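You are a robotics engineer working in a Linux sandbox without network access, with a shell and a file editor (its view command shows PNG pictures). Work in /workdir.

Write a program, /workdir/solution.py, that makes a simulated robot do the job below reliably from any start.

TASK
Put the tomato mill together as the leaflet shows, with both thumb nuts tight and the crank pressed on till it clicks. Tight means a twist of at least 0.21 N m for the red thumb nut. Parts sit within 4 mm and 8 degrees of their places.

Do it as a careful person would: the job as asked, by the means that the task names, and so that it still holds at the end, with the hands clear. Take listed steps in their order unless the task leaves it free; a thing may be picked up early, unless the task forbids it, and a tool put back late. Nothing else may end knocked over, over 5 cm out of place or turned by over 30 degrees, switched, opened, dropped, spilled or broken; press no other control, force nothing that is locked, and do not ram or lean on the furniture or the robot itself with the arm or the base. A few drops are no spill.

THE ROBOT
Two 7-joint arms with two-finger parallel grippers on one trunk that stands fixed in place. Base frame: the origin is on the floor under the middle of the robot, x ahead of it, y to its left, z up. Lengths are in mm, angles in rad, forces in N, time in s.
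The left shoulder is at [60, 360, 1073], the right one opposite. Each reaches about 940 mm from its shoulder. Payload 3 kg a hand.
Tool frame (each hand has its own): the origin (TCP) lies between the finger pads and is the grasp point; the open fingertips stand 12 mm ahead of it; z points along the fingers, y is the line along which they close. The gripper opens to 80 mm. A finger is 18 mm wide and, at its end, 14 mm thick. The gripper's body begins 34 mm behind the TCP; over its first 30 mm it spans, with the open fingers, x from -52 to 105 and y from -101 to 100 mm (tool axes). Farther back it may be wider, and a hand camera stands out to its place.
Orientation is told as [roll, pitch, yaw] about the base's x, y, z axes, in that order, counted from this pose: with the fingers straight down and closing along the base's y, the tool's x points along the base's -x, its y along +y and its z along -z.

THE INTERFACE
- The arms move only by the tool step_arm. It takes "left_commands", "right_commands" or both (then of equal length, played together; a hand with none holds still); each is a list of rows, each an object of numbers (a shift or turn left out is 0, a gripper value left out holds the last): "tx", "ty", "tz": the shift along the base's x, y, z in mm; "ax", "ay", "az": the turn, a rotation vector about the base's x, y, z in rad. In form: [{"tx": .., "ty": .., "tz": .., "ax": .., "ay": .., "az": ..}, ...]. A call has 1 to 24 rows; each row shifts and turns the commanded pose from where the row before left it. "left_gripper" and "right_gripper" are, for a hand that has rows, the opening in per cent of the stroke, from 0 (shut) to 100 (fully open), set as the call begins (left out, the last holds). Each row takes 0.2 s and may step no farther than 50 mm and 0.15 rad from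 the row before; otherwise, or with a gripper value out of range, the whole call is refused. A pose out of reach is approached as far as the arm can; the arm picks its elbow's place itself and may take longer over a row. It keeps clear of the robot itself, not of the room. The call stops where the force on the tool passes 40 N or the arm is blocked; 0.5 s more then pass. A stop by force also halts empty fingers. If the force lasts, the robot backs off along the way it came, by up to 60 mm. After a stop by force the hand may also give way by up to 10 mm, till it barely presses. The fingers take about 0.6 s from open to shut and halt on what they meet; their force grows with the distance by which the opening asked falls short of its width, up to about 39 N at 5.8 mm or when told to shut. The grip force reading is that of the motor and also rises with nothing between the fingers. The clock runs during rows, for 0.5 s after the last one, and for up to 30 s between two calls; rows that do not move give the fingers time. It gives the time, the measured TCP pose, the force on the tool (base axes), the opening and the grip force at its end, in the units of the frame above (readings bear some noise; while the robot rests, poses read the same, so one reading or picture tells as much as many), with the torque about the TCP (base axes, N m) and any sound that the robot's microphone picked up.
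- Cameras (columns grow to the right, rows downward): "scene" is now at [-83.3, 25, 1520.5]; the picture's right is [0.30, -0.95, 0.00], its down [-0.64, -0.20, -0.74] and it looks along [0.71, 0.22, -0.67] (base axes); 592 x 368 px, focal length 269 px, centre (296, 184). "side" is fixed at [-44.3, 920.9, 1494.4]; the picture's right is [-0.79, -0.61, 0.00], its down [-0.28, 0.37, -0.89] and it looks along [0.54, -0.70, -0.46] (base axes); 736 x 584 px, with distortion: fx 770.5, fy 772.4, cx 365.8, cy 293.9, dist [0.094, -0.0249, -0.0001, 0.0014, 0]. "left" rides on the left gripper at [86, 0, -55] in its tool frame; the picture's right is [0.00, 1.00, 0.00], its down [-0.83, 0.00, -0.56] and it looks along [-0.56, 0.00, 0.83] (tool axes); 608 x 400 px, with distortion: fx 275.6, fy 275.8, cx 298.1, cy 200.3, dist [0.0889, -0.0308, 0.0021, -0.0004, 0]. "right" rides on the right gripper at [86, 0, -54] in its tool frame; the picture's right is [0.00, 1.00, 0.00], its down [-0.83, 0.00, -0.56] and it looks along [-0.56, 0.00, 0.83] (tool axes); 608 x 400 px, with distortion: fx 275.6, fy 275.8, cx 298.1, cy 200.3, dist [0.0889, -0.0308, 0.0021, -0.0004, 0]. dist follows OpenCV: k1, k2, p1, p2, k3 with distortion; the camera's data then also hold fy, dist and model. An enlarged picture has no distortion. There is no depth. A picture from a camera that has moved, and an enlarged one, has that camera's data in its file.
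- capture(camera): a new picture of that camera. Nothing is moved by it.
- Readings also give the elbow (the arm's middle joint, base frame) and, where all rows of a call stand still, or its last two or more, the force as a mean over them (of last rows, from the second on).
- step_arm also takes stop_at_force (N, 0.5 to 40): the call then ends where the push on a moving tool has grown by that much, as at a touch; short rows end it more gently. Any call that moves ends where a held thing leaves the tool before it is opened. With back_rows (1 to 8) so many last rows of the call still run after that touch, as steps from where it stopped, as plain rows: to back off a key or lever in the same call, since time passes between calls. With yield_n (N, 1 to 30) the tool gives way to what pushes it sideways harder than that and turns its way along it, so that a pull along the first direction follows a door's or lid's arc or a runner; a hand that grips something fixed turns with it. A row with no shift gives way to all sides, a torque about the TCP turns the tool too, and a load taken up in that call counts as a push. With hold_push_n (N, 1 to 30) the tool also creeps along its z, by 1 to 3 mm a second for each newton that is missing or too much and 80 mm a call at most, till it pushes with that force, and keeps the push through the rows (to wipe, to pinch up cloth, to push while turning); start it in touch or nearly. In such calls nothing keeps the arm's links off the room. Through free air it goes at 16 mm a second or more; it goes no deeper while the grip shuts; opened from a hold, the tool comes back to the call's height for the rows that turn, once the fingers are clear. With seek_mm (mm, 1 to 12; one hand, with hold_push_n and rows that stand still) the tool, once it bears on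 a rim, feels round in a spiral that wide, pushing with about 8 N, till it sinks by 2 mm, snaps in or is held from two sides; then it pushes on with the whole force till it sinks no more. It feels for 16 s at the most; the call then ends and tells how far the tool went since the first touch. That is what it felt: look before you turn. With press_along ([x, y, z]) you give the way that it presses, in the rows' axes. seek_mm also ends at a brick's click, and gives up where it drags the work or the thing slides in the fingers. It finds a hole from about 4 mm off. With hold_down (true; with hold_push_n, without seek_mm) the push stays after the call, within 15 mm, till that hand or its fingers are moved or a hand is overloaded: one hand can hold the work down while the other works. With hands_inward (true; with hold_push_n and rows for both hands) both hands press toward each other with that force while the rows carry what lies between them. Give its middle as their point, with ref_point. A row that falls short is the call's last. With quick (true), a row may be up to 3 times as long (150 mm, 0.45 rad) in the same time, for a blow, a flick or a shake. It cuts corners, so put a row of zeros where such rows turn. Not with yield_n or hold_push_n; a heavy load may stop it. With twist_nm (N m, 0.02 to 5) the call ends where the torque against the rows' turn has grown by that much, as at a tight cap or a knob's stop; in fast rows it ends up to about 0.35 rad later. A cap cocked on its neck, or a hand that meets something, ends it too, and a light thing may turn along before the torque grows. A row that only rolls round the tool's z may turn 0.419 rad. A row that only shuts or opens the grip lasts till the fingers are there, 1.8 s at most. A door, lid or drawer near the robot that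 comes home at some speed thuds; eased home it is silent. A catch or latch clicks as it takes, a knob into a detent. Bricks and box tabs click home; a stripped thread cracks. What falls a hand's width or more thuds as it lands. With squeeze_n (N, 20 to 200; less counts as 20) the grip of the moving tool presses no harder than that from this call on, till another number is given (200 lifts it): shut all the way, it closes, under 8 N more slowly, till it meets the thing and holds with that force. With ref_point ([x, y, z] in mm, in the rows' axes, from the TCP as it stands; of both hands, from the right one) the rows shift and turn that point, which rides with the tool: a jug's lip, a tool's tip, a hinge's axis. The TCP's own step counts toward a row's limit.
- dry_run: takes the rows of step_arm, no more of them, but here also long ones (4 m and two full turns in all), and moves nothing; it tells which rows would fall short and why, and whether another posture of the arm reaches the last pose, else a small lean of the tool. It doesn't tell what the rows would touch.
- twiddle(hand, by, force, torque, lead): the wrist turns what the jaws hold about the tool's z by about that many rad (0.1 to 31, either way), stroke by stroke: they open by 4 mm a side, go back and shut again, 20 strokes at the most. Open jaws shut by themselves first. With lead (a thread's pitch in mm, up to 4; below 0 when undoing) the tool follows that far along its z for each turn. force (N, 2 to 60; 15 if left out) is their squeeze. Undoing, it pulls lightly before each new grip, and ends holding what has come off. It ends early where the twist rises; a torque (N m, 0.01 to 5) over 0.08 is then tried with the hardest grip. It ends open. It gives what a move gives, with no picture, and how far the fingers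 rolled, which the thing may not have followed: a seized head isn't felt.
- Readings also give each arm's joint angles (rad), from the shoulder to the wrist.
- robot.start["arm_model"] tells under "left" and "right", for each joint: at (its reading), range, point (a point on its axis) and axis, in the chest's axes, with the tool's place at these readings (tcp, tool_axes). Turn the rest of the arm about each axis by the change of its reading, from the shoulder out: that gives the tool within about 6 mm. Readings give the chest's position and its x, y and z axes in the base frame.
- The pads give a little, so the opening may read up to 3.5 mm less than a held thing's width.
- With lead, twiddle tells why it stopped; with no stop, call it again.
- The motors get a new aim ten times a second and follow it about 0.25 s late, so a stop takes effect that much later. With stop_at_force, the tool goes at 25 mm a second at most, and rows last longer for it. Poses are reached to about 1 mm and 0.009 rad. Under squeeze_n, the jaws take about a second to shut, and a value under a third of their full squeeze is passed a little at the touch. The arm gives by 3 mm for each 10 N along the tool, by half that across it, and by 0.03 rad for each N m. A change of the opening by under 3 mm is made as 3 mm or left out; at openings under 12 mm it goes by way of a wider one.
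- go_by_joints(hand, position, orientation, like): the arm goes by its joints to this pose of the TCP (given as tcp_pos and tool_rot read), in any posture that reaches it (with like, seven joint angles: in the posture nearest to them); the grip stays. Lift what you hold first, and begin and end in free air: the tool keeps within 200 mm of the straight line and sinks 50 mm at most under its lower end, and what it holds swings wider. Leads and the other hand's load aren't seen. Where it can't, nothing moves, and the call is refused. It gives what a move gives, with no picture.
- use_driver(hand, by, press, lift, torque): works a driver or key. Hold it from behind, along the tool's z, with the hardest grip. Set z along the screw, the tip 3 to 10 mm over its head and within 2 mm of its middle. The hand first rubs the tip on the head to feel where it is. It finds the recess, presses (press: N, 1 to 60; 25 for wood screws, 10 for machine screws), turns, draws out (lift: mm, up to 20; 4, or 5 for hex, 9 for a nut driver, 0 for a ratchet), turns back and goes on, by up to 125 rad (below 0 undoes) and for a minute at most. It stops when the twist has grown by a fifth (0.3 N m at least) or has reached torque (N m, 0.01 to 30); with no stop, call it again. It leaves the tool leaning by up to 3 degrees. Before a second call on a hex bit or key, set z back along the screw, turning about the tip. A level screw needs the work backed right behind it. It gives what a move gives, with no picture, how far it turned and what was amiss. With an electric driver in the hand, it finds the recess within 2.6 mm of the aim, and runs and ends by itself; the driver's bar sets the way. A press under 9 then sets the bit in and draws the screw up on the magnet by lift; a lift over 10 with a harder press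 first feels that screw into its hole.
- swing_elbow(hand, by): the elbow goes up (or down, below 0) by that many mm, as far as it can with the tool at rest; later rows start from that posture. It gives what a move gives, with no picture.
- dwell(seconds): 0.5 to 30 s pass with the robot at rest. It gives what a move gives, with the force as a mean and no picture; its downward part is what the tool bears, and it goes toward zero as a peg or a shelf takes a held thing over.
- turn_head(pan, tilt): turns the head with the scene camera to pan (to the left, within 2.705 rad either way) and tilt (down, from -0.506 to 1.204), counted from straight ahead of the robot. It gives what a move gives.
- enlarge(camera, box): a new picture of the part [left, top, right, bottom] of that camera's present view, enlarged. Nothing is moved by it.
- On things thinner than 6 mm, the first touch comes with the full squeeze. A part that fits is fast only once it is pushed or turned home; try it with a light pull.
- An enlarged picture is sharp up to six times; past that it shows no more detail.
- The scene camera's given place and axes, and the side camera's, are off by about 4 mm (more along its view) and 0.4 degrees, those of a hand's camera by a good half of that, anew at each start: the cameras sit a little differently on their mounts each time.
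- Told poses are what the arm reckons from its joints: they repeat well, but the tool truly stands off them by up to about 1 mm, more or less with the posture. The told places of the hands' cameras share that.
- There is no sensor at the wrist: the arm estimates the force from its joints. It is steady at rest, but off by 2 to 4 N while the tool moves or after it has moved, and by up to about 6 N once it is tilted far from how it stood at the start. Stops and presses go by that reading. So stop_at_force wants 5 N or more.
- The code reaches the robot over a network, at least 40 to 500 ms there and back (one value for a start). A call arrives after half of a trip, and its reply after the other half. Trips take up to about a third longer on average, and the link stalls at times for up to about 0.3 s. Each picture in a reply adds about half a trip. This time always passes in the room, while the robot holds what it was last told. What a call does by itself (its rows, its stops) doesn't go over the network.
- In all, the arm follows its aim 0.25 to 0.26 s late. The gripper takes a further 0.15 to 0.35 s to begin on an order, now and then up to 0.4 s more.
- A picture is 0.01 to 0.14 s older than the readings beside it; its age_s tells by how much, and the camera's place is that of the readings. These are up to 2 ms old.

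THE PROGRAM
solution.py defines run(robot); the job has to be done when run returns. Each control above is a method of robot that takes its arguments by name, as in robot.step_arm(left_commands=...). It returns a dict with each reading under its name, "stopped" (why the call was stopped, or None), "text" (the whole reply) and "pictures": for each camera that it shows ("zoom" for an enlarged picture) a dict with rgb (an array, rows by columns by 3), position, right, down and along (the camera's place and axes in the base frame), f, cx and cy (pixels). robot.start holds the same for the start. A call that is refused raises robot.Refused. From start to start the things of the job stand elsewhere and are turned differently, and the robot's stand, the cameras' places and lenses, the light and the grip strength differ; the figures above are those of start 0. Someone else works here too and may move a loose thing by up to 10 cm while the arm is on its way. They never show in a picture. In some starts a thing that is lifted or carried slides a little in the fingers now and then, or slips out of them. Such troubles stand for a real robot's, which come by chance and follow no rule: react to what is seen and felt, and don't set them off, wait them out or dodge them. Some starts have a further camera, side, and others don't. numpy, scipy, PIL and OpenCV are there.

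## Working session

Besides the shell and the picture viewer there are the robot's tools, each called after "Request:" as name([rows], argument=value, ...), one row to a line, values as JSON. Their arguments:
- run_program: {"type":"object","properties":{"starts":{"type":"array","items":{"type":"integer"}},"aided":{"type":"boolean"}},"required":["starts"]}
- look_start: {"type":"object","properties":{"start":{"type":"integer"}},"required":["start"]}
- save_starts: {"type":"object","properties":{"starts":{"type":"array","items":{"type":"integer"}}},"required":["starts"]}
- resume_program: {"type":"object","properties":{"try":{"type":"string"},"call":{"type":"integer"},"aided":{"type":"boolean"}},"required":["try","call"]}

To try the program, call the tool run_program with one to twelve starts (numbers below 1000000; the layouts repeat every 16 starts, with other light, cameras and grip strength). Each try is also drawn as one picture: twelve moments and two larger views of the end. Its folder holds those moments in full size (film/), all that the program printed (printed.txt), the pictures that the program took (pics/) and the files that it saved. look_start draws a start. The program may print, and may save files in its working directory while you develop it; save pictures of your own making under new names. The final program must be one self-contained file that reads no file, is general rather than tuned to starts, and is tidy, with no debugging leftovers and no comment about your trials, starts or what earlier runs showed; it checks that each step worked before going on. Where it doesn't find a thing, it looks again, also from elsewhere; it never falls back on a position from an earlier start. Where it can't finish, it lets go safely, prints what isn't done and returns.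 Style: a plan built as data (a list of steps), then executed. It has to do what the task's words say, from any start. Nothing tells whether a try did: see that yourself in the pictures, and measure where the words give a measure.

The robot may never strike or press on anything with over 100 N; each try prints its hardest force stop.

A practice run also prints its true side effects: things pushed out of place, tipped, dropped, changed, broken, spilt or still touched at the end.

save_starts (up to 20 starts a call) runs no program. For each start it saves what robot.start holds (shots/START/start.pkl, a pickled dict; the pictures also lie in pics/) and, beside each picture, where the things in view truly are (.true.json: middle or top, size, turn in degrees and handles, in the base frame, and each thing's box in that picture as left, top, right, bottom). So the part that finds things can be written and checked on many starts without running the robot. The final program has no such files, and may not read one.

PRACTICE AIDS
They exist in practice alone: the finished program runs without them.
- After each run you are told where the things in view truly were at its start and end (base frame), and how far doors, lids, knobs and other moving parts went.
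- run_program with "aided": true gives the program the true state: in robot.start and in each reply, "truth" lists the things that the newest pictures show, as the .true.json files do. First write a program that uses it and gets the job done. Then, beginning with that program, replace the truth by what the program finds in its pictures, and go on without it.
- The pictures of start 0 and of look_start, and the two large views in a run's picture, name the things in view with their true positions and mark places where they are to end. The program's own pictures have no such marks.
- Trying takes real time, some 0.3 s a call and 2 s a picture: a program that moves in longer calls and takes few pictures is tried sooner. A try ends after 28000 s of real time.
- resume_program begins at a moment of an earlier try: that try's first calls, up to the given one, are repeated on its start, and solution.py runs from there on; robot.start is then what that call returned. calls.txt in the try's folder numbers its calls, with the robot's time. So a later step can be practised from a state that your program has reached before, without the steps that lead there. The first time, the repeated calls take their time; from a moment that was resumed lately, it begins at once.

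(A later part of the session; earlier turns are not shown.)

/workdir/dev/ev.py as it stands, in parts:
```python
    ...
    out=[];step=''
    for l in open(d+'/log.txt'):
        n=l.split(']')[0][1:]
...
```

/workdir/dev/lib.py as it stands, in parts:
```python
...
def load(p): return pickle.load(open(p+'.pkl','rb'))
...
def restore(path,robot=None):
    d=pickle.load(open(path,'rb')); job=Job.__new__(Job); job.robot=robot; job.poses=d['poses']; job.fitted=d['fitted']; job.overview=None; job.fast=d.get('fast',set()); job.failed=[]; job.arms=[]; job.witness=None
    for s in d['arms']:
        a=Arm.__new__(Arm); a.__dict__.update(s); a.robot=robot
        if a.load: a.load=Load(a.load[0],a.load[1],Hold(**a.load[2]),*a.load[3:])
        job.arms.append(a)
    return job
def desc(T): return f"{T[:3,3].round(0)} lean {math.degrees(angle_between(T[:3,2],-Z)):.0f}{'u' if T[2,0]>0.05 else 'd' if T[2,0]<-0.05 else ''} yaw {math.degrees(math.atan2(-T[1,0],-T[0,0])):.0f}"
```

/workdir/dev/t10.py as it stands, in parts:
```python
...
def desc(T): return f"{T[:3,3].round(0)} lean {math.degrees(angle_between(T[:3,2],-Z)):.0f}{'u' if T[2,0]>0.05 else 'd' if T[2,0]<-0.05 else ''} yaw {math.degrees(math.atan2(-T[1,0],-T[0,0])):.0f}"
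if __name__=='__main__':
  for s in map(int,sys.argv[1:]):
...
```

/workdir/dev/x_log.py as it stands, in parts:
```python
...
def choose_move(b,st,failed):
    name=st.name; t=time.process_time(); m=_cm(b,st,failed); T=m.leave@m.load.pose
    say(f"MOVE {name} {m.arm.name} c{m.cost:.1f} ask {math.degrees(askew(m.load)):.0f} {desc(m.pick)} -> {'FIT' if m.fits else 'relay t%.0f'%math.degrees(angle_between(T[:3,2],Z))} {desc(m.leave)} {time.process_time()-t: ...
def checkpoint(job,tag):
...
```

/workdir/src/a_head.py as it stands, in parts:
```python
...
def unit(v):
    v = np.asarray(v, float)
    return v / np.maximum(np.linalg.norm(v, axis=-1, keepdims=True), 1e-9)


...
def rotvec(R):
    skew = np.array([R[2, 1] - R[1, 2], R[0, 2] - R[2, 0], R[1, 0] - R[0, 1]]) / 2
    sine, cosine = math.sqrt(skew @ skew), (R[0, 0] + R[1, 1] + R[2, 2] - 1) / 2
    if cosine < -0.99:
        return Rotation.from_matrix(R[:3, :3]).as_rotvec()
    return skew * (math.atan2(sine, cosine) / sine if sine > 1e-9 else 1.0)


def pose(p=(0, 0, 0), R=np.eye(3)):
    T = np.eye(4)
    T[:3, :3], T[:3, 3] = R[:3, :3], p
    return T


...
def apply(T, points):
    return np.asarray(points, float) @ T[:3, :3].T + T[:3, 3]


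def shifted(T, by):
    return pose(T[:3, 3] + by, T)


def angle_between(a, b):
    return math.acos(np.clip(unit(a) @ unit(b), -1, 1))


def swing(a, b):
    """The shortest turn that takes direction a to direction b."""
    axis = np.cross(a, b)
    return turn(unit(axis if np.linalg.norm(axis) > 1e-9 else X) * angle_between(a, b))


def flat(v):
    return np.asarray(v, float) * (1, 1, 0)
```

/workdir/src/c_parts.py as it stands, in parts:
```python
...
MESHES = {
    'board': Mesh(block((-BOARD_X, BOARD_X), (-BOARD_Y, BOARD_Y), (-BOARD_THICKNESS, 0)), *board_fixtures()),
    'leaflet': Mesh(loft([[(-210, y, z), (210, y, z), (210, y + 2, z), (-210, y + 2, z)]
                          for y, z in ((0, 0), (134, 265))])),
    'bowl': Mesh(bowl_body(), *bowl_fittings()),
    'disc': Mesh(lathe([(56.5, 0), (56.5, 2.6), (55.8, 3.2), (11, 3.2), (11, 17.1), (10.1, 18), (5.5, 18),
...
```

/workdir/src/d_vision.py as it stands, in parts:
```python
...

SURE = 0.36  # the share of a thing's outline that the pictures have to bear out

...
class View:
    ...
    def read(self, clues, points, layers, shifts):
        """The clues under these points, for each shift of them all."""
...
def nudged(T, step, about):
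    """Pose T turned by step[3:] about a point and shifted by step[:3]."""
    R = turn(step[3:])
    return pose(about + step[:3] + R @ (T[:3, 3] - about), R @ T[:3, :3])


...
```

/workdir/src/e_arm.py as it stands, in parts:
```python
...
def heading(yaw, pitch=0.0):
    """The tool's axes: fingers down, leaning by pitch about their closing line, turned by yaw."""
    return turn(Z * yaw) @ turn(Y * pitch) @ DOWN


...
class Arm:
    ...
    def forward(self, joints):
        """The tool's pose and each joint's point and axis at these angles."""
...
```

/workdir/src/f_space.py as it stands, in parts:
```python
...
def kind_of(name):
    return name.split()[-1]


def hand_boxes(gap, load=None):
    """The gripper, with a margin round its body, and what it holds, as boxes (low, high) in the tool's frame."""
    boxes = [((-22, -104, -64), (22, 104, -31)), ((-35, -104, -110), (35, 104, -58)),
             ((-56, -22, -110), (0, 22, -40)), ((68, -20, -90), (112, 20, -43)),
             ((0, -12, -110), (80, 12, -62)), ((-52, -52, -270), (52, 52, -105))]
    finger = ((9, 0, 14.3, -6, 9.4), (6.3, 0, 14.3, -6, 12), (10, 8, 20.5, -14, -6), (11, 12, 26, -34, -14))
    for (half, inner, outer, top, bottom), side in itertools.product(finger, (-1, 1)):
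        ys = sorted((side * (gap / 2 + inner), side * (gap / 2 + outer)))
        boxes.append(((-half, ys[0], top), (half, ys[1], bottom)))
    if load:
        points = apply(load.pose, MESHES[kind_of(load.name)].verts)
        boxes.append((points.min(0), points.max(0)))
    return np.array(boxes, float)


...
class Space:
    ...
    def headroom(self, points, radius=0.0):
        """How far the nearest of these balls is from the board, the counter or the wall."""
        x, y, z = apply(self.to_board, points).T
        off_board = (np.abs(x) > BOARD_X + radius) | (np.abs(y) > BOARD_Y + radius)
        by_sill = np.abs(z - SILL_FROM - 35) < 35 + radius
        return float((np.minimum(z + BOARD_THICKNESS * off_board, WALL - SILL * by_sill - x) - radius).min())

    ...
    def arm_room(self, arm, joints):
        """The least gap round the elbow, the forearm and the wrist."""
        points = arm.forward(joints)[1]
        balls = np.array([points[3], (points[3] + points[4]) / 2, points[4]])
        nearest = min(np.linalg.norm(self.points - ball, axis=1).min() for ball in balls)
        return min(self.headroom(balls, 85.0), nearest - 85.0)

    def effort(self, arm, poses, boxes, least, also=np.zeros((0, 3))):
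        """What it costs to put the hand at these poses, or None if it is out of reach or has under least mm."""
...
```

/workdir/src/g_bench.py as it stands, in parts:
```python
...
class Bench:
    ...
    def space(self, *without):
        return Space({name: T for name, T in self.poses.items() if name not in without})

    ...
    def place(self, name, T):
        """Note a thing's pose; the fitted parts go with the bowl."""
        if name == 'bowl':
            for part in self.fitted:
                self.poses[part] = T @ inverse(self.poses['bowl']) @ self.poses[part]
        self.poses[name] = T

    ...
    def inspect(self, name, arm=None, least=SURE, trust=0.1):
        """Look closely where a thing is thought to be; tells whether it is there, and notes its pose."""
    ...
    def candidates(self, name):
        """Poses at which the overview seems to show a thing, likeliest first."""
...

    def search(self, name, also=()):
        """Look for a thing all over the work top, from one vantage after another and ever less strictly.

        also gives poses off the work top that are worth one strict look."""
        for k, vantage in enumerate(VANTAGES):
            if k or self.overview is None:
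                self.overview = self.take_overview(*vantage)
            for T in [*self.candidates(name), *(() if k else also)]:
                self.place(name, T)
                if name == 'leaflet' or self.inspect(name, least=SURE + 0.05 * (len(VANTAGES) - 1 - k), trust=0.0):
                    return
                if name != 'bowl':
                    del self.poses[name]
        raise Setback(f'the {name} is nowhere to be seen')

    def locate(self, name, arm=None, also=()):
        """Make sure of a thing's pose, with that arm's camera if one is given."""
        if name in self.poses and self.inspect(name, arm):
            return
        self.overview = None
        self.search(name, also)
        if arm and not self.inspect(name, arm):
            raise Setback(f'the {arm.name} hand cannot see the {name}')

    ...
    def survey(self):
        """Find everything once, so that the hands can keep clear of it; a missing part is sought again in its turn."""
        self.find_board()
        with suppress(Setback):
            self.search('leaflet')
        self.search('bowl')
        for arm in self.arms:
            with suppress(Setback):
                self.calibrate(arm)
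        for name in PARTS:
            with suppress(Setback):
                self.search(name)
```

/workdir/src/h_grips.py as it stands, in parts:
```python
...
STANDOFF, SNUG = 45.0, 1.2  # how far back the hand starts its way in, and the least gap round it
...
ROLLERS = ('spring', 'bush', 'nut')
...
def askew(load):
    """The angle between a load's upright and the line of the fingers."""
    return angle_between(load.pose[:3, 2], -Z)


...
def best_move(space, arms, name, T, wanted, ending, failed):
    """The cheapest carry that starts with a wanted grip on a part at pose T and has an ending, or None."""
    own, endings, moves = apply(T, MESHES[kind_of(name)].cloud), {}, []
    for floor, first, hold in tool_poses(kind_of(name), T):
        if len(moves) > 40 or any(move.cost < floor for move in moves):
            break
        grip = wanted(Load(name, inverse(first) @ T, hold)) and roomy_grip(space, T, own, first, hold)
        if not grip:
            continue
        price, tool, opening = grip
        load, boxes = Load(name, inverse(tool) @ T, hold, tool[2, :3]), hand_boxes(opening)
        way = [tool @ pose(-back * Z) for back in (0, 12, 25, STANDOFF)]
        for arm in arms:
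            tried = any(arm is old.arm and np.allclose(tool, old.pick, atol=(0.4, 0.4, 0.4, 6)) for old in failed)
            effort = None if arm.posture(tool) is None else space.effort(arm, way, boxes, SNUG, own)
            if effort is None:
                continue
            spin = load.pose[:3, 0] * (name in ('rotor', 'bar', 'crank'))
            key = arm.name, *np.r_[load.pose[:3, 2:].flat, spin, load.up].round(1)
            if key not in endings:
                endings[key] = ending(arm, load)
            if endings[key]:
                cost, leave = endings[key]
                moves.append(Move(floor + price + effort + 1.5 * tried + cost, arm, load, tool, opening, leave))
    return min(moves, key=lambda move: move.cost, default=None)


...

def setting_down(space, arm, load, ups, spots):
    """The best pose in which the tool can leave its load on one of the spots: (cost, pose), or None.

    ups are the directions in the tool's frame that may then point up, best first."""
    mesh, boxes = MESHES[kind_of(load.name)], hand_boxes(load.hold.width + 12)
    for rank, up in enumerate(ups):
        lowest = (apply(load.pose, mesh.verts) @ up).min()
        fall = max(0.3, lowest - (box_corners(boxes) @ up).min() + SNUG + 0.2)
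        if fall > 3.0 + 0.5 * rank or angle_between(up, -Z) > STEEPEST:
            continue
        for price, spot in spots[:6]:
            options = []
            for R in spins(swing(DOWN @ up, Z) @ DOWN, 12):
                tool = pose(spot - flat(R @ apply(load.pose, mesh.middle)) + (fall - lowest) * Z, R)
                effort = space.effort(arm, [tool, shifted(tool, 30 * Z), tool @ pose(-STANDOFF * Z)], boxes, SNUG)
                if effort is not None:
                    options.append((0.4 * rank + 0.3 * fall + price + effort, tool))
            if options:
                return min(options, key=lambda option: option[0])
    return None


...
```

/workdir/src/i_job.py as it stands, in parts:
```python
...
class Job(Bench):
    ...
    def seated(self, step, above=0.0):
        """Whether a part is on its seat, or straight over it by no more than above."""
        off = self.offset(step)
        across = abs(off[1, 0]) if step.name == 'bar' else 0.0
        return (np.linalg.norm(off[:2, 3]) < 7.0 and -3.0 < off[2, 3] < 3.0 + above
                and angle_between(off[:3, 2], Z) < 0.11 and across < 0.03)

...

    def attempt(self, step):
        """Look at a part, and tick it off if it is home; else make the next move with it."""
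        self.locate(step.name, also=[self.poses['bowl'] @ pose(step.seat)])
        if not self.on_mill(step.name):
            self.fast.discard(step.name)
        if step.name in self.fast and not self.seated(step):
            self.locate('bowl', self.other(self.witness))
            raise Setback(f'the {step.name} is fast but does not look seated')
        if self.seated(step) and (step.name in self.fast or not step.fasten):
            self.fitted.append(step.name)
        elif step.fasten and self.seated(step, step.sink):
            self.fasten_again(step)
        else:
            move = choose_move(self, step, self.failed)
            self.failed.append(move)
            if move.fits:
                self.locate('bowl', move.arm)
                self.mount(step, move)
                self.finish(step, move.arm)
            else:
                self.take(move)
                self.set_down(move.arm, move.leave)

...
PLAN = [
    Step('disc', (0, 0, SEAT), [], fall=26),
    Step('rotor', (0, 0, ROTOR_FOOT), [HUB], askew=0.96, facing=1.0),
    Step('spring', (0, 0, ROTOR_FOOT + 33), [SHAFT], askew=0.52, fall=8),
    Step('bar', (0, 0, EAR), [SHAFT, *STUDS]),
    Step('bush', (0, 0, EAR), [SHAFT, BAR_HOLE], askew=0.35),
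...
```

```bash
cd /workdir && cp -r src /tmp/src_before && python3 - <<'E'
import re
def sub(path,old,new):
    s=open(path).read(); assert s.count(old)==1,(path,old,s.count(old)); open(path,'w').write(s.replace(old,new))
sub('src/g_bench.py','''    def search(self, name, also=()):
        """Look for a thing all over the work top, from one vantage after another and ever less strictly.

        also gives poses off the work top that are worth one strict look."""
''','''    def search(self, name):
        """Look for a thing all over the work top, from one vantage after another and ever less strictly."""
''')
sub('src/g_bench.py','for T in [*self.candidates(name), *(() if k else also)]:','for T in self.candidates(name):')
sub('src/g_bench.py','def locate(self, name, arm=None, also=()):','def locate(self, name, arm=None):')
sub('src/g_bench.py','self.search(name, also)','self.search(name)')
sub('src/i_job.py','''    def attempt(self, step):
        """Look at a part, and tick it off if it is home; else make the next move with it."""
        self.locate(step.name, also=[self.poses['bowl'] @ pose(step.seat)])
''','''    def find_part(self, step):
        """Locate a step's part; one that is nowhere on the work top may have fallen onto its seat."""
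        try:
            self.locate(step.name)
        except Setback:
            self.place(step.name, self.poses['bowl'] @ pose(step.seat))
            if not (self.inspect(step.name, least=CERTAIN) and self.seated(step, step.sink)):
                del self.poses[step.name]
                raise

    def attempt(self, step):
        """Look at a part, and tick it off if it is home; else make the next move with it."""
        self.find_part(step)
''')
sub('src/d_vision.py',"SURE = 0.36  # the share of a thing's outline that the pictures have to bear out",
 "SURE, CERTAIN = 0.36, 0.62  # the share of a thing's outline that the pictures have to bear out")
sub('src/f_space.py','((-56, -22, -110), (0, 22, -40))','((-53, -22, -110), (0, 22, -33))')
sub('src/f_space.py','''        """The least gap round the elbow, the forearm and the wrist."""
        points = arm.forward(joints)[1]
        balls = np.array([points[3], (points[3] + points[4]) / 2, points[4]])
        nearest = min(np.linalg.norm(self.points - ball, axis=1).min() for ball in balls)
        return min(self.headroom(balls, 85.0), nearest - 85.0)
''','''        """The least gap round the elbow, the forearm and the wrist, where the forearm bulges to the side."""
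        _, points, axes = arm.forward(joints)
        forearm = np.linspace(points[3], points[4], 5)
        bulge = np.r_[forearm[3:] + 80 * axes[5], forearm[3:] - 80 * axes[5]]
        return min(min(self.headroom(balls, radius), cdist(balls, self.points).min() - radius)
                   for balls, radius in ((forearm, 85.0), (bulge, 70.0)))
''')
sub('src/h_grips.py','''            tried = any(arm is old.arm and np.allclose(tool, old.pick, atol=(0.4, 0.4, 0.4, 6)) for old in failed)
''','''            tried = sum(arm is old.arm and np.allclose(tool, old.pick, atol=(0.4, 0.4, 0.4, 25)) for old in failed)
''')
sub('src/h_grips.py','''def setting_down(space, arm, load, ups, spots):''','''def hard_to_right(space, arm, T):
    """Whether a part at pose T lies so that the arm cannot come at it from the side of its top."""
    top = T[:3, 2]
    tool = pose(T[:3, 3] + 20 * (top + Z), heading(math.atan2(top[1], top[0]), 0.8))
    return top[2] < 0.5 and space.effort(arm, [tool, tool @ pose(-STANDOFF * Z)], hand_boxes(40), SNUG) is None


def setting_down(space, arm, load, ups, spots):''')
sub('src/h_grips.py','''                    options.append((0.4 * rank + 0.3 * fall + price + effort, tool))
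''','''                    effort += 3 * hard_to_right(space, arm, tool @ load.pose)
                    options.append((0.4 * rank + 0.3 * fall + price + effort, tool))
''')
E
sed -n 1,30p src/a_head.py; cat dev/replay.py | head -40; ls dev
```

```text
"""Put the tomato mill together.

The parts are found by fitting their shapes to pictures from the hand cameras. PLAN, at the end, lists them in the
leaflet's order; each is carried to its seat, made fast if it has to be, and looked at again before the next one.
"""
import itertools
import math
from contextlib import suppress
from dataclasses import dataclass, replace

import cv2
import numpy as np
from scipy import ndimage
from scipy.linalg import block_diag
from scipy.spatial.transform import Rotation

X, Y, Z = np.eye(3)


# ---------------------------------------------------------------- poses

def unit(v):
    v = np.asarray(v, float)
    return v / np.maximum(np.linalg.norm(v, axis=-1, keepdims=True), 1e-9)


def turn(rotvec):
    return cv2.Rodrigues(np.asarray(rotvec, float))[0]


exec(open('/workdir/dev/lib.py').read())
import re
def rundir(r): return glob.glob(f'/workdir/runs/{r}')[0]
def cp_before(r,call):
    cps=sorted((int(f.split('/')[-1].split('_')[1]),f) for f in glob.glob(rundir(r)+'/cp_*.pkl'))
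    return restore(([f for n,f in cps if n<=call] or [cps[0][1]])[-1])
def zoommap(r):
    pics=sorted(int(f.split('/')[-1][:-10]) for f in glob.glob(rundir(r)+'/pics/*_zoom.json'))
    calls=[int(l.split()[0]) for l in open(rundir(r)+'/calls.txt') if l.strip().endswith('enlarge')]
    return dict(zip(calls,pics))
def zooms(r): return sorted(zoommap(r))
def view_at(r,call,job=None,arm=None):
    d=rundir(r); job=job or cp_before(r,call)
    n=zoommap(r)[call]; p=json.load(open(f'{d}/pics/{n:03d}_zoom.json')); p['rgb']=cv2.imread(f'{d}/pics/{n:03d}_zoom.png')[:,:,::-1]
    rd=[eval(l.split(' ',1)[1]) for l in open(d+'/dw.txt') if int(l.split()[0])==call-1][0]
    a=min(job.arms,key=lambda a:np.linalg.norm(np.array(p['position'])-rd[a.name][0]))
    pos,rot,gap=rd[a.name]; tool=pose(pos,Rotation.from_euler('xyz',rot).as_matrix()@DOWN)
    v=View(p,tool,a.mount,[(Mesh(*finger_solids(gap)),tool)]); v.arm=a; v.call=call
    return v
def id_case(r,call,name):
    job=cp_before(r,call); z=[c for c in zooms(r) if c<=call][-2:]
    vs=[view_at(r,c,job) for c in z]
    for v in vs: v.hidden_by=v.hand+job.solids(name)
    return job,vs
def show(T): return f"{T[:3,3].round(1)} tilt {math.degrees(angle_between(T[:3,2],Z)):.1f} yaw {math.degrees(math.atan2(T[1,0],T[0,0])):.1f}"
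base.py
ev.py
lib.py
mont.py
ov.py
replay.py
shapes.py
t1.py
t10.py
t2.py
t3.py
t4.py
t5.py
t6.py
t7.py
t8.py
t9.py
tab.py
x_collect.py
x_log.py
x_survey.py
```

```bash
cd /workdir && sed -i 's/^from scipy.spatial.transform import Rotation/from scipy.spatial.distance import cdist\nfrom scipy.spatial.transform import Rotation/' src/a_head.py && cat > dev/chain.py <<'E'
import sys; sys.path.insert(0,'/workdir/dev')
from lib import *
def settled(kind,T):
    m=MESHES[kind]; tilt=angle_between(T[:3,2],Z); c=apply(T,m.middle)
    if tilt<0.5 and kind!='rotor': R=swing(T[:3,2],Z)
    elif 1.2<tilt<2.0 and kind in ROLLERS: R=swing(T[:3,2],unit(flat(T[:3,2])))
    else: return T
    T=nudged(T,np.r_[0,0,0,rotvec(R)],c); return shifted(T,Z*(754-apply(T,m.verts)[:,2].min()))
def chain(job,name,quiet=False):
    step=[s for s in PLAN if s.name==name][0]; failed=[]; out=[]
    for k in range(8):
        t=time.process_time()
        try: m=choose_move(job,step,failed)
        except Setback as e: out.append(str(e)); break
        failed.append(m); T=m.leave@m.load.pose
        out.append(f"{m.arm.name} c{m.cost:.1f} ask {math.degrees(askew(m.load)):.0f} {desc(m.pick)} -> {'FIT' if m.fits else 'relay t%.0f'%math.degrees(angle_between(T[:3,2],Z))} {desc(m.leave)} {time.process_time()-t:.1f}s")
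        if m.fits: break
        job.poses[name]=settled(kind_of(name),T)
    return out
if __name__=='__main__':
    for a in sys.argv[1:]:
        job=restore('/workdir/runs/'+a); name=a.split('/')[-1].split('_',2)[2][:-4].replace('_',' ')
        print(a); print('   '+'\n   '.join(chain(job,name)))
E
timeout 500 python3 -u dev/chain.py 035_start102/cp_420_spring.pkl 035_start111/cp_435_bush.pkl 035_start109/cp_637_bush.pkl 033_start29/$(ls runs/033_start29 | grep bush.pkl | sort -t_ -k2 -n | head -1) 035_start103/cp_1034_crank.pkl
```

```text
035_start102/cp_420_spring.pkl
   left c4.2 ask 75 [745. 201. 757.] lean 14u yaw -80 -> relay t89 [467. 192. 773.] lean 14u yaw 30 3.2s
   left c5.2 ask 45 [459. 188. 771.] lean 45u yaw 30 -> relay t10 [456. 186. 785.] lean 35d yaw -150 0.9s
   left c0.5 ask 5 [450. 182. 791.] lean 5d yaw -180 -> FIT [580. -20. 894.] lean 5d yaw -10 0.9s
035_start111/cp_435_bush.pkl
   left c9.8 ask 140 [390. 287. 756.] lean 40u yaw -75 -> relay t180 [496. 267. 770.] lean 40u yaw 60 3.5s
   left c9.6 ask 140 [496. 267. 770.] lean 40u yaw 45 -> relay t180 [496. 267. 770.] lean 40u yaw 60 4.0s
   left c9.7 ask 140 [496. 267. 770.] lean 40u yaw 75 -> relay t180 [496. 267. 770.] lean 40u yaw 60 4.1s
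   left c9.7 ask 140 [496. 267. 770.] lean 40u yaw 15 -> relay t180 [496. 267. 770.] lean 40u yaw 60 3.9s
   left c9.7 ask 140 [496. 267. 770.] lean 40u yaw -15 -> relay t180 [496. 267. 770.] lean 40u yaw 60 3.9s
   left c9.7 ask 140 [496. 267. 770.] lean 40u yaw -135 -> relay t180 [497. 267. 770.] lean 40u yaw 60 3.9s
   left c9.6 ask 140 [497. 267. 770.] lean 40u yaw -105 -> relay t180 [496. 267. 770.] lean 40u yaw 60 4.1s
   left c9.7 ask 140 [496. 267. 770.] lean 40u yaw 105 -> relay t180 [496. 267. 770.] lean 40u yaw 60 4.1s
035_start109/cp_637_bush.pkl
   left c10.1 ask 140 [344. 165. 756.] lean 40u yaw -105 -> relay t180 [474. 217. 771.] lean 40u yaw 60 2.9s
   left c9.7 ask 140 [474. 217. 771.] lean 40u yaw 60 -> relay t180 [474. 217. 771.] lean 40u yaw 60 4.0s
   left c9.7 ask 140 [474. 217. 771.] lean 40u yaw -105 -> relay t180 [474. 217. 771.] lean 40u yaw 0 4.0s
   left c9.7 ask 140 [474. 217. 771.] lean 40u yaw 0 -> relay t180 [474. 217. 771.] lean 40u yaw 0 4.1s
   left c9.8 ask 140 [474. 217. 771.] lean 40u yaw 90 -> relay t180 [474. 217. 771.] lean 40u yaw 60 3.9s
   left c9.8 ask 140 [474. 217. 771.] lean 40u yaw -135 -> relay t180 [474. 217. 771.] lean 40u yaw 0 3.9s
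   left c9.9 ask 140 [474. 217. 771.] lean 40u yaw -165 -> relay t180 [474. 217. 771.] lean 40u yaw 60 4.0s
   left c9.9 ask 140 [474. 217. 771.] lean 40u yaw 120 -> relay t180 [474. 217. 771.] lean 40u yaw 60 4.1s
033_start29/cp_611_bush.pkl
   left c10.0 ask 140 [344. 165. 756.] lean 40u yaw -105 -> relay t180 [475. 216. 771.] lean 40u yaw 0 2.9s
   left c9.7 ask 140 [475. 216. 771.] lean 40u yaw 15 -> relay t180 [475. 216. 771.] lean 40u yaw 0 3.6s
   left c9.7 ask 140 [475. 216. 771.] lean 40u yaw -15 -> relay t180 [475. 216. 771.] lean 40u yaw 0 3.6s
   left c9.7 ask 140 [475. 216. 771.] lean 40u yaw 45 -> relay t180 [475. 216. 771.] lean 40u yaw 0 3.6s
   left c9.7 ask 140 [475. 216. 771.] lean 40u yaw -105 -> relay t180 [475. 216. 771.] lean 40u yaw 0 3.6s
   left c9.8 ask 140 [475. 216. 771.] lean 40u yaw 75 -> relay t180 [475. 216. 771.] lean 40u yaw 0 3.6s
   left c9.8 ask 140 [475. 216. 771.] lean 40u yaw -135 -> relay t180 [475. 216. 771.] lean 40u yaw 0 3.6s
   left c9.9 ask 140 [475. 216. 771.] lean 40u yaw 105 -> relay t180 [475. 216. 771.] lean 40u yaw 0 3.7s
035_start103/cp_1034_crank.pkl
   right c4.5 ask 35 [ 405. -326.  773.] lean 47u yaw 119 -> relay t0 [ 423. -298.  789.] lean 35d yaw 180 1.4s
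   right c0.6 ask 0 [ 419. -235.  768.] lean 0 yaw 88 -> FIT [522.  11. 918.] lean 0 yaw 90 0.5s
```

```bash
cd /workdir && sed -i 's/if fall > 3.0 + 0.5 \* rank or/if fall > 3.5 + rank or/' src/h_grips.py && timeout 550 python3 -u dev/chain.py 035_start111/cp_435_bush.pkl 035_start109/cp_637_bush.pkl 033_start29/cp_611_bush.pkl  035_start111/cp_487_bush.pkl 035_start111/cp_554_bush.pkl; cat > /tmp/t.py <<'E'
import sys; sys.path.insert(0,'/workdir/dev')
from lib import *
job=restore('/workdir/runs/035_start111/cp_435_bush.pkl')
m=choose_move(job,PLAN[4],[]); T=m.leave@m.load.pose
print(apply(T,MESHES['bush'].verts)[:,2].min()-job.poses['board'][2,3])
E
timeout 100 python3 /tmp/t.py
```

```text
035_start111/cp_435_bush.pkl
   left c9.7 ask 135 [390. 287. 756.] lean 45u yaw -75 -> relay t105 [504. 272. 774.] lean 30d yaw -150 2.2s
   left c4.7 ask 45 [487. 262. 770.] lean 45u yaw -150 -> relay t15 [498. 267. 775.] lean 30d yaw 180 0.7s
   left c0.1 ask 0 [497. 267. 772.] lean 0 yaw -180 -> FIT [551.   9. 907.] lean 0 yaw -87 0.3s
035_start109/cp_637_bush.pkl
   left c10.0 ask 135 [344. 165. 756.] lean 45u yaw -105 -> relay t105 [481. 221. 774.] lean 30d yaw -150 1.7s
   left c4.8 ask 45 [465. 211. 770.] lean 45u yaw -150 -> relay t15 [475. 217. 775.] lean 30d yaw -150 0.6s
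   left c0.2 ask 0 [474. 217. 772.] lean 0 yaw -150 -> FIT [580. -19. 907.] lean 0 yaw -89 0.3s
033_start29/cp_611_bush.pkl
   left c9.9 ask 135 [344. 165. 756.] lean 45u yaw -90 -> relay t105 [482. 220. 774.] lean 30d yaw -150 1.7s
   left c4.9 ask 45 [465. 210. 770.] lean 45u yaw -150 -> relay t15 [476. 216. 775.] lean 30d yaw -150 0.6s
   left c0.2 ask 0 [475. 216. 772.] lean 0 yaw -150 -> FIT [580. -20. 907.] lean 0 yaw -89 0.3s
035_start111/cp_487_bush.pkl
   left c3.5 ask 80 [503. 258. 771.] lean 10u yaw -60 -> relay t90 [508. 267. 770.] lean 10u yaw -0 2.5s
   left c4.5 ask 45 [508. 267. 770.] lean 45u yaw -0 -> relay t15 [498. 267. 775.] lean 30d yaw 180 0.7s
   left c0.1 ask 0 [497. 267. 772.] lean 0 yaw -180 -> FIT [551.   9. 907.] lean 0 yaw -88 0.3s
035_start111/cp_554_bush.pkl
   left c3.7 ask 70 [485. 267. 770.] lean 20u yaw -180 -> relay t90 [508. 267. 770.] lean 20u yaw -0 2.8s
   left c4.5 ask 45 [508. 267. 770.] lean 45u yaw 0 -> relay t15 [498. 267. 775.] lean 30d yaw 180 0.7s
   left c0.1 ask 0 [497. 267. 772.] lean 0 yaw -135 -> FIT [551.   9. 907.] lean 0 yaw -92 0.3s
4.7939387912867915
```

```bash
cd /workdir && cat > /tmp/t.py <<'E'
import sys; sys.path.insert(0,'/workdir/dev')
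from chain import *
import re
runs=sorted(glob.glob('/workdir/runs/033_*')+glob.glob('/workdir/runs/035_*')+glob.glob('/workdir/runs/030_*'))[int(sys.argv[1])::2]
for r in runs:
    log=open(r+'/log.txt').read()
    for st in PLAN:
        cps=sorted((int(f.split('/')[-1].split('_')[1]),f) for f in glob.glob(r+'/cp_*_'+st.name.replace(' ','_')+'.pkl'))
        if not cps: continue
        job=restore(cps[0][1])
        if st.name not in job.poses: continue
        old=re.findall(r'MOVE '+st.name+r' (\w+ c[\d.]+ ask \d+) .*?-> (FIT|relay)',log)
        out=chain(job,st.name)
        same=len(out)==len(old) and all(o.startswith(a.split()[0]) and abs(float(o.split()[1][1:])-float(a.split()[1][1:]))<0.4 for o,(a,b) in zip(out,old))
        if not same: print(r[-12:],st.name,old,'\n     '+'\n     '.join(out))
E
(timeout 550 python3 -u /tmp/t.py 0 > /tmp/o0.txt 2>&1 &  timeout 550 python3 -u /tmp/t.py 1 > /tmp/o1.txt 2>&1; wait); cat /tmp/o0.txt /tmp/o1.txt | cut -c1-200
```

```text
/030_start16 disc [('left c1.3 ask 0', 'FIT'), ('left c1.3 ask 0', 'FIT')] 
     left c1.3 ask 0 [608. 220. 774.] lean 0 yaw -45 -> FIT [720.   0. 858.] lean 0 yaw -31 0.8s
/030_start16 first nut [('right c4.1 ask 5', 'relay'), ('left c0.5 ask 0', 'FIT')] 
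     right c4.1 ask 5 [ 666. -285.  770.] lean 5d yaw 165 -> relay t0 [589.  80. 768.] lean 5d yaw -60 1.5s
     left c0.9 ask 5 [589.  80. 770.] lean 5d yaw -60 -> relay t0 [588. 230. 768.] lean 5d yaw -0 4.2s
     left c0.0 ask 0 [588. 230. 770.] lean 0 yaw -0 -> FIT [721. 107. 909.] lean 0 yaw -102 0.3s
/030_start16 second nut [('right c2.3 ask 5', 'relay'), ('right c2.3 ask 5', 'relay'), ('right c3.0 ask 15', 'relay'), ('right c0.0 ask 0', 'FIT')] 
     right c2.3 ask 5 [ 682. -173.  769.] lean 5d yaw 75 -> relay t0 [ 590. -130.  768.] lean 5d yaw 0 6.3s
     right c0.0 ask 0 [ 590. -130.  770.] lean 0 yaw -180 -> FIT [ 722. -112.  909.] lean 0 yaw 60 0.3s
/030_start16 crank [('right c5.5 ask 35', 'relay'), ('right c0.0 ask 0', 'FIT')] 
     right c5.7 ask 60 [ 608. -231.  768.] lean 23d yaw -176 -> relay t10 [ 650. -298.  789.] lean 50u yaw 120 1.4s
     right c2.1 ask 0 [ 594. -327.  768.] lean 0 yaw 28 -> FIT [717.  -5. 918.] lean 1 yaw -47 0.3s
/030_start18 disc [('left c1.6 ask 0', 'FIT'), ('left c1.6 ask 0', 'FIT')] 
     left c1.6 ask 0 [475. 353. 774.] lean 0 yaw 0 -> FIT [630. -20. 859.] lean 0 yaw -42 0.8s
/030_start18 spring [('left c1.5 ask 25', 'FIT'), ('left c1.2 ask 20', 'FIT')] 
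     left c1.3 ask 20 [642. 130. 791.] lean 20d yaw -90 -> FIT [630. -21. 893.] lean 20d yaw -14 7.5s
/030_start18 bar [('right c0.0 ask 0', 'FIT'), ('right c0.1 ask 0', 'FIT')] 
     right c0.0 ask 0 [ 695. -320.  771.] lean 0 yaw 90 -> FIT [630. -21. 897.] lean 0 yaw 90 0.0s
/030_start18 crank [('right c5.6 ask 45', 'relay'), ('right c0.4 ask 0', 'FIT')] 
     right c7.6 ask 50 [ 396. -262.  758.] lean 46u yaw 104 -> relay t10 [ 529. -330.  794.] lean 40d yaw 180 0.7s
     right c0.3 ask 0 [ 536. -268.  768.] lean 0 yaw 80 -> FIT [649. -36. 919.] lean 0 yaw 74 0.5s
/030_start22 disc [('left c1.7 ask 0', 'FIT'), ('left c1.4 ask 0', 'FIT')] 
     left c1.7 ask 0 [440. 214. 774.] lean 0 yaw -135 -> FIT [581. -20. 859.] lean 0 yaw -30 0.8s
/030_start22 crank [('right c5.7 ask 55', 'relay'), ('right c3.8 ask 35', 'relay'), ('right c0.3 ask 0', 'FIT')] 
     right c6.2 ask 65 [ 353. -282.  755.] lean 41u yaw 134 -> relay t106 [ 504. -249.  773.] lean 41u yaw -30 2.8s
     right c8.3 ask 55 [ 504. -249.  778.] lean 51u yaw -30 -> relay t15 [ 466. -298.  795.] lean 40d yaw 150 0.6s
     right c0.3 ask 0 [ 500. -245.  770.] lean 0 yaw 52 -> FIT [580. -19. 921.] lean 0 yaw 89 0.3s
/033_start26 second nut [('right c0.0 ask 0', 'FIT')] 
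     right c1.9 ask 10 [ 554. -404.  771.] lean 10u yaw -105 -> relay t0 [ 434. -187.  770.] lean 10u yaw 30 4.2s
     right c0.2 ask 0 [ 434. -187.  770.] lean 0 yaw 180 -> FIT [ 565. -137.  910.] lean 0 yaw 167 0.5s
/033_start26 crank [('right c3.9 ask 35', 'relay'), ('right c0.4 ask 0', 'FIT')] 
     right c4.8 ask 55 [ 506. -311.  770.] lean 27d yaw 134 -> relay t5 [ 469. -309.  790.] lean 50u yaw -0 1.5s
     right c0.6 ask 0 [ 470. -246.  768.] lean 0 yaw 88 -> FIT [561. -29. 920.] lean 0 yaw 91 0.5s
/033_start29 bush [('left c10.1 ask 155', 'relay'), ('left c4.4 ask 45', 'relay'), ('left c0.2 ask 0', 'FIT')] 
     left c9.9 ask 135 [344. 165. 756.] lean 45u yaw -90 -> relay t105 [482. 220. 774.] lean 30d yaw -150 1.9s
     left c4.9 ask 45 [465. 210. 770.] lean 45u yaw -150 -> relay t15 [476. 216. 775.] lean 30d yaw -150 0.7s
     left c0.2 ask 0 [475. 216. 772.] lean 0 yaw -150 -> FIT [580. -20. 907.] lean 0 yaw -89 0.4s
/033_start29 crank [('right c5.7 ask 35', 'relay'), ('right c0.4 ask 0', 'FIT')] 
     right c5.0 ask 65 [ 474. -402.  769.] lean 17u yaw -144 -> relay t82 [ 505. -248.  770.] lean 17u yaw -30 1.8s
     right c4.1 ask 35 [ 505. -248.  772.] lean 47u yaw -30 -> relay t0 [ 467. -297.  789.] lean 35d yaw 150 1.9s
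     right c0.5 ask 0 [ 497. -242.  768.] lean 0 yaw 58 -> FIT [580. -20. 919.] lean 0 yaw 90 0.3s
/033_start31 bush [('left c9.9 ask 155', 'relay'), ('left c3.6 ask 70', 'relay'), ('left c6.9 ask 60', 'relay'), ('left c0.1 ask 0', 'FIT')] 
     left c9.8 ask 135 [390. 287. 756.] lean 45u yaw -75 -> relay t105 [503. 271. 775.] lean 30d yaw -150 2.2s
     left c4.8 ask 45 [486. 261. 770.] lean 45u yaw -150 -> relay t15 [497. 266. 775.] lean 30d yaw 180 0.7s
     left c0.1 ask 0 [496. 266. 772.] lean 0 yaw -180 -> FIT [551.   9. 907.] lean 0 yaw -86 0.4s
/033_start31 second nut [('right c0.5 ask 0', 'FIT')] 
     right c1.9 ask 20 [ 575. -362.  770.] lean 20u yaw 90 -> relay t0 [ 529. -336.  770.] lean 20u yaw 60 5.2s
     right c1.7 ask 15 [ 529. -336.  770.] lean 15u yaw 60 -> relay t0 [ 529. -336.  770.] lean 15u yaw 60 4.2s
     right c1.7 ask 10 [ 529. -336.  770.] lean 10u yaw -120 -> relay t0 [ 529. -336.  770.] lean 10u yaw -120 4.4s
     right c1.7 ask 15 [ 529. -336.  770.] lean 15u yaw 90 -> relay t0 [ 529. -336.  770.] lean 15u yaw 60 4.2s
     right c1.8 ask 15 [ 529. -336.  770.] lean 15u yaw 120 -> relay t0 [ 529. -336.  770.] lean 15u yaw 60 4.4s
     right c1.9 ask 15 [ 529. -336.  770.] lean 15d yaw 60 -> relay t0 [ 529. -336.  770.] lean 15d yaw 60 4.3s
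     right c2.1 ask 15 [ 529. -336.  769.] lean 15d yaw -165 -> relay t0 [ 529. -336.  770.] lean 15d yaw 60 4.1s
     right c2.1 ask 20 [ 529. -336.  769.] lean 20u yaw -165 -> relay t0 [ 529. -336.  770.] lean 20u yaw 60 3.9s
/033_start31 crank [('right c3.8 ask 35', 'relay'), ('right c2.3 ask 0', 'FIT')] 
     right c4.1 ask 35 [ 536. -180.  773.] lean 47u yaw -48 -> relay t0 [ 535. -309.  789.] lean 35d yaw 180 1.6s
     right c0.8 ask 0 [ 532. -246.  768.] lean 0 yaw -92 -> FIT [550.   8. 919.] lean 0 yaw 92 0.4s
035_start100 second nut [('right c6.3 ask 45', 'relay'), ('right c0.0 ask 0', 'FIT'), ('right c0.0 ask 0', 'FIT')] 
     right c6.3 ask 40 [ 511. -152.  761.] lean 50u yaw 180 -> relay t10 [ 624. -158.  773.] lean 30d yaw -0 1.7s
     right c0.0 ask 0 [ 629. -158.  770.] lean 0 yaw 180 -> FIT [731. -79. 909.] lean 0 yaw 97 0.3s
035_start102 spring [('left c0.4 ask 5', 'FIT'), ('left c5.6 ask 50', 'relay'), ('left c6.6 ask 45', 'relay'), ('left c7.1 ask 50', 'relay'), ('left c7.1 ask 50', 'relay'), ('left c7.0 ask 50', 'relay
     left c0.4 ask 5 [696. 235. 791.] lean 5d yaw -60 -> FIT [580. -20. 894.] lean 5d yaw -137 1.0s
035_start105 second nut [('right c0.2 ask 0', 'FIT')] 
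     right c1.6 ask 15 [ 529. -340.  770.] lean 15u yaw 60 -> relay t0 [ 479. -335.  770.] lean 15u yaw 60 4.1s
     right c1.7 ask 10 [ 479. -335.  770.] lean 10u yaw -105 -> relay t0 [ 479. -335.  770.] lean 10u yaw -120 3.8s
     right c1.7 ask 10 [ 479. -335.  770.] lean 10d yaw 60 -> relay t0 [ 479. -335.  770.] lean 10d yaw 60 3.9s
     right c1.7 ask 15 [ 479. -335.  770.] lean 15u yaw 45 -> relay t0 [ 479. -335.  770.] lean 15u yaw 60 3.9s
     right c1.8 ask 15 [ 479. -335.  770.] lean 15u yaw 75 -> relay t0 [ 479. -335.  770.] lean 15u yaw 60 3.7s
     right c1.8 ask 15 [ 479. -335.  770.] lean 15u yaw 105 -> relay t0 [ 479. -335.  770.] lean 15u yaw 60 3.7s
     right c1.9 ask 15 [ 479. -335.  770.] lean 15u yaw 135 -> relay t0 [ 479. -335.  770.] lean 15u yaw 60 3.8s
     right c1.9 ask 15 [ 479. -335.  770.] lean 15u yaw -135 -> relay t0 [ 479. -335.  770.] lean 15u yaw 60 3.8s
035_start109 bush [('left c10.1 ask 155', 'relay'), ('left c4.0 ask 80', 'relay'), ('left c4.4 ask 45', 'relay'), ('left c0.2 ask 0', 'FIT')] 
     left c10.0 ask 135 [344. 165. 756.] lean 45u yaw -105 -> relay t105 [481. 221. 774.] lean 30d yaw -150 1.7s
     left c4.8 ask 45 [465. 211. 770.] lean 45u yaw -150 -> relay t15 [475. 217. 775.] lean 30d yaw -150 0.6s
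     left c0.2 ask 0 [474. 217. 772.] lean 0 yaw -150 -> FIT [580. -19. 907.] lean 0 yaw -89 0.3s
035_start109 crank [('right c5.7 ask 35', 'relay'), ('right c0.4 ask 0', 'FIT')] 
     right c4.6 ask 65 [ 475. -401.  770.] lean 17u yaw -144 -> relay t82 [ 506. -248.  771.] lean 17u yaw -30 1.2s
     right c4.2 ask 35 [ 506. -248.  771.] lean 47u yaw -30 -> relay t0 [ 468. -296.  789.] lean 35d yaw 150 1.8s
     right c0.4 ask 0 [ 498. -241.  768.] lean 0 yaw 58 -> FIT [579. -20. 919.] lean 0 yaw 90 0.3s
/030_start17 spring [('left c0.2 ask 0', 'FIT'), ('left c0.2 ask 0', 'FIT')] 
     left c0.2 ask 0 [778. 148. 791.] lean 0 yaw -165 -> FIT [680. -22. 894.] lean 0 yaw 162 0.4s
/030_start17 crank [('right c6.6 ask 50', 'relay'), ('right c0.3 ask 0', 'FIT')] 
     right c7.0 ask 65 [ 486. -352.  770.] lean 19d yaw -12 -> relay t15 [ 581. -329.  790.] lean 50u yaw 0 0.9s
     right c0.2 ask 0 [ 583. -266.  768.] lean 0 yaw 88 -> FIT [693. -16. 918.] lean 1 yaw 92 0.5s
/030_start19 bush [('left c0.0 ask 0', 'FIT'), ('left c0.4 ask 0', 'FIT'), ('left c0.4 ask 0', 'FIT'), ('left c0.4 ask 0', 'FIT'), ('left c0.4 ask 0', 'FIT')] 
     left c0.0 ask 0 [651. 392. 772.] lean 0 yaw -60 -> FIT [529.  31. 906.] lean 0 yaw -95 0.2s
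/030_start19 crank [('right c4.6 ask 40', 'relay'), ('right c0.9 ask 0', 'FIT')] 
     right c5.0 ask 45 [ 533. -318.  769.] lean 37u yaw 20 -> relay t10 [ 430. -310.  790.] lean 35d yaw 180 1.0s
     right c0.6 ask 0 [ 431. -247.  768.] lean 0 yaw 87 -> FIT [530.  33. 917.] lean 0 yaw 89 0.5s
/030_start21 spring [('left c0.6 ask 0', 'FIT'), ('left c0.6 ask 0', 'FIT')] 
     left c0.6 ask 0 [539. 375. 792.] lean 0 yaw -165 -> FIT [576. -80. 889.] lean 5 yaw -110 0.9s
/030_start21 crank [('right c6.5 ask 65', 'relay'), ('right c0.1 ask 0', 'FIT'), ('right c6.2 ask 55', 'relay'), ('right c0.1 ask 0', 'FIT')] 
     right c5.5 ask 80 [ 645. -345.  768.] lean 2 yaw -53 -> relay t82 [ 601. -301.  768.] lean 2 yaw 30 3.3s
     right c5.4 ask 35 [ 601. -301.  772.] lean 47u yaw 30 -> relay t0 [ 625. -358.  788.] lean 35d yaw -150 1.1s
     right c0.0 ask 0 [ 591. -305.  768.] lean 0 yaw 118 -> FIT [574. -77. 915.] lean 5d yaw -3 0.5s
/030_start23 bush [('left c0.0 ask 0', 'FIT'), ('left c0.4 ask 0', 'FIT')] 
     left c0.0 ask 0 [614. 340. 774.] lean 0 yaw 0 -> FIT [522.  10. 907.] lean 0 yaw -94 0.2s
/030_start23 second nut [('right c1.7 ask 10', 'relay'), ('right c2.0 ask 15', 'relay'), ('right c2.2 ask 15', 'relay'), ('right c2.6 ask 20', 'relay'), ('right c0.4 ask 0', 'FIT')] 
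     right c1.7 ask 10 [ 497. -154.  769.] lean 10d yaw 90 -> relay t0 [ 387. -175.  769.] lean 10d yaw 180 6.1s
     right c0.4 ask 0 [ 387. -175.  770.] lean 0 yaw -180 -> FIT [521. -99. 909.] lean 0 yaw -29 0.7s
/033_start25 first nut [('right c0.1 ask 0', 'FIT')] 
     right c2.7 ask 15 [ 528. -339.  770.] lean 15u yaw 60 -> relay t0 [ 571. -335.  770.] lean 15u yaw 90 4.0s
     right c2.7 ask 15 [ 571. -335.  770.] lean 15u yaw 105 -> relay t0 [ 571. -335.  770.] lean 15u yaw 90 4.0s
     right c2.7 ask 15 [ 571. -335.  770.] lean 15u yaw 75 -> relay t0 [ 571. -335.  770.] lean 15u yaw 90 4.1s
     right c2.7 ask 15 [ 571. -335.  770.] lean 15u yaw 45 -> relay t0 [ 571. -335.  770.] lean 15u yaw 90 4.0s
     right c2.8 ask 15 [ 571. -335.  770.] lean 15u yaw -120 -> relay t0 [ 571. -335.  770.] lean 15u yaw 90 3.9s
     right c3.0 ask 15 [ 571. -335.  770.] lean 15d yaw 45 -> relay t0 [ 571. -335.  770.] lean 15d yaw -60 4.0s
     right c3.1 ask 20 [ 571. -335.  770.] lean 20u yaw 135 -> relay t0 [ 571. -335.  770.] lean 20u yaw 90 4.0s
     right c3.3 ask 15 [ 571. -335.  770.] lean 15d yaw -60 -> relay t0 [ 571. -335.  770.] lean 15d yaw -60 4.2s
/033_start28 first nut [('right c0.7 ask 0', 'FIT')] 
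     right c1.9 ask 10 [ 504. -334.  770.] lean 10u yaw -105 -> relay t0 [ 457. -187.  770.] lean 10u yaw 30 3.8s
     right c0.7 ask 0 [ 457. -187.  770.] lean 0 yaw 150 -> FIT [530. 140. 909.] lean 0 yaw 74 0.9s
/033_start30 crank [('right c4.3 ask 35', 'relay'), ('right c0.0 ask 0', 'FIT'), ('right c2.9 ask 20', 'relay'), ('right c0.0 ask 0', 'FIT'), ('right c2.0 ask 0', 'relay'), ('right c0.0 ask 0', 'FIT')
     right c4.8 ask 40 [ 701. -319.  768.] lean 43u yaw -64 -> relay t5 [ 545. -338.  788.] lean 35d yaw 120 1.6s
     right c0.1 ask 0 [ 601. -309.  768.] lean 0 yaw 28 -> FIT [664. -73. 921.] lean 0 yaw 91 0.3s
035_start101 crank [('right c6.5 ask 65', 'relay'), ('right c0.3 ask 0', 'FIT')] 
     right c5.5 ask 80 [ 645. -344.  769.] lean 2 yaw -53 -> relay t82 [ 602. -304.  769.] lean 2 yaw 30 3.0s
     right c5.5 ask 35 [ 602. -304.  773.] lean 47u yaw 30 -> relay t0 [ 627. -361.  789.] lean 35d yaw -150 1.0s
     right c0.3 ask 0 [ 592. -308.  768.] lean 0 yaw 118 -> FIT [575. -76. 915.] lean 5d yaw -3 0.5s
035_start103 bar [('right c0.0 ask 0', 'FIT'), ('right c0.2 ask 0', 'FIT')] 
     right c0.0 ask 0 [ 584. -291.  771.] lean 0 yaw 89 -> FIT [522.  10. 898.] lean 0 yaw 89 0.1s
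035_start103 second nut [('right c0.0 ask 0', 'FIT'), ('right c0.0 ask 0', 'FIT')] 
     right c0.0 ask 0 [ 523. -239.  770.] lean 0 yaw -180 -> FIT [521. -98. 908.] lean 0 yaw 74 0.4s
035_start108 first nut [('right c0.7 ask 0', 'FIT')] 
     right c2.1 ask 10 [ 504. -334.  770.] lean 10u yaw -105 -> relay t0 [ 457. -188.  770.] lean 10u yaw 30 3.5s
     right c0.8 ask 0 [ 457. -188.  770.] lean 0 yaw 150 -> FIT [530. 140. 910.] lean 0 yaw 76 0.8s
035_start111 bush [('left c10.0 ask 155', 'relay'), ('left c3.6 ask 70', 'relay'), ('left c3.5 ask 65', 'relay'), ('left c4.0 ask 65', 'relay'), ('left c4.6 ask 95', 'relay'), ('left c3.9 ask 80', 're
     left c9.7 ask 135 [390. 287. 756.] lean 45u yaw -75 -> relay t105 [504. 272. 774.] lean 30d yaw -150 2.1s
     left c4.7 ask 45 [487. 262. 770.] lean 45u yaw -150 -> relay t15 [498. 267. 775.] lean 30d yaw 180 0.6s
     left c0.1 ask 0 [497. 267. 772.] lean 0 yaw -180 -> FIT [551.   9. 907.] lean 0 yaw -87 0.3s
035_start111 first nut [('right c0.0 ask 0', 'FIT')] 
     right c2.4 ask 20 [ 575. -362.  770.] lean 20u yaw 105 -> relay t0 [ 500. -335.  769.] lean 20u yaw 30 5.0s
     right c2.1 ask 10 [ 500. -335.  770.] lean 10d yaw 60 -> relay t0 [ 500. -335.  769.] lean 10d yaw 60 4.0s
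     right c2.2 ask 15 [ 500. -335.  770.] lean 15u yaw 45 -> relay t0 [ 500. -335.  769.] lean 15u yaw 60 3.9s
     right c2.2 ask 10 [ 500. -335.  770.] lean 10u yaw -120 -> relay t0 [ 500. -335.  769.] lean 10u yaw -120 4.0s
     right c2.2 ask 15 [ 500. -335.  770.] lean 15u yaw 75 -> relay t0 [ 500. -335.  769.] lean 15u yaw 60 4.0s
     right c2.3 ask 15 [ 500. -335.  770.] lean 15u yaw 105 -> relay t0 [ 500. -335.  769.] lean 15u yaw 60 4.1s
     right c2.3 ask 15 [ 500. -335.  770.] lean 15u yaw 135 -> relay t0 [ 500. -335.  769.] lean 15u yaw 60 3.9s
     right c2.6 ask 20 [ 500. -335.  770.] lean 20u yaw -165 -> relay t0 [ 500. -335.  769.] lean 20u yaw 30 3.7s
035_start111 crank [('right c3.9 ask 35', 'relay'), ('right c2.3 ask 0', 'FIT')] 
     right c4.2 ask 35 [ 536. -180.  771.] lean 47u yaw -48 -> relay t0 [ 534. -308.  788.] lean 35d yaw 180 1.6s
     right c0.7 ask 0 [ 533. -245.  768.] lean 0 yaw -92 -> FIT [548.   5. 919.] lean 0 yaw 92 0.4s
```

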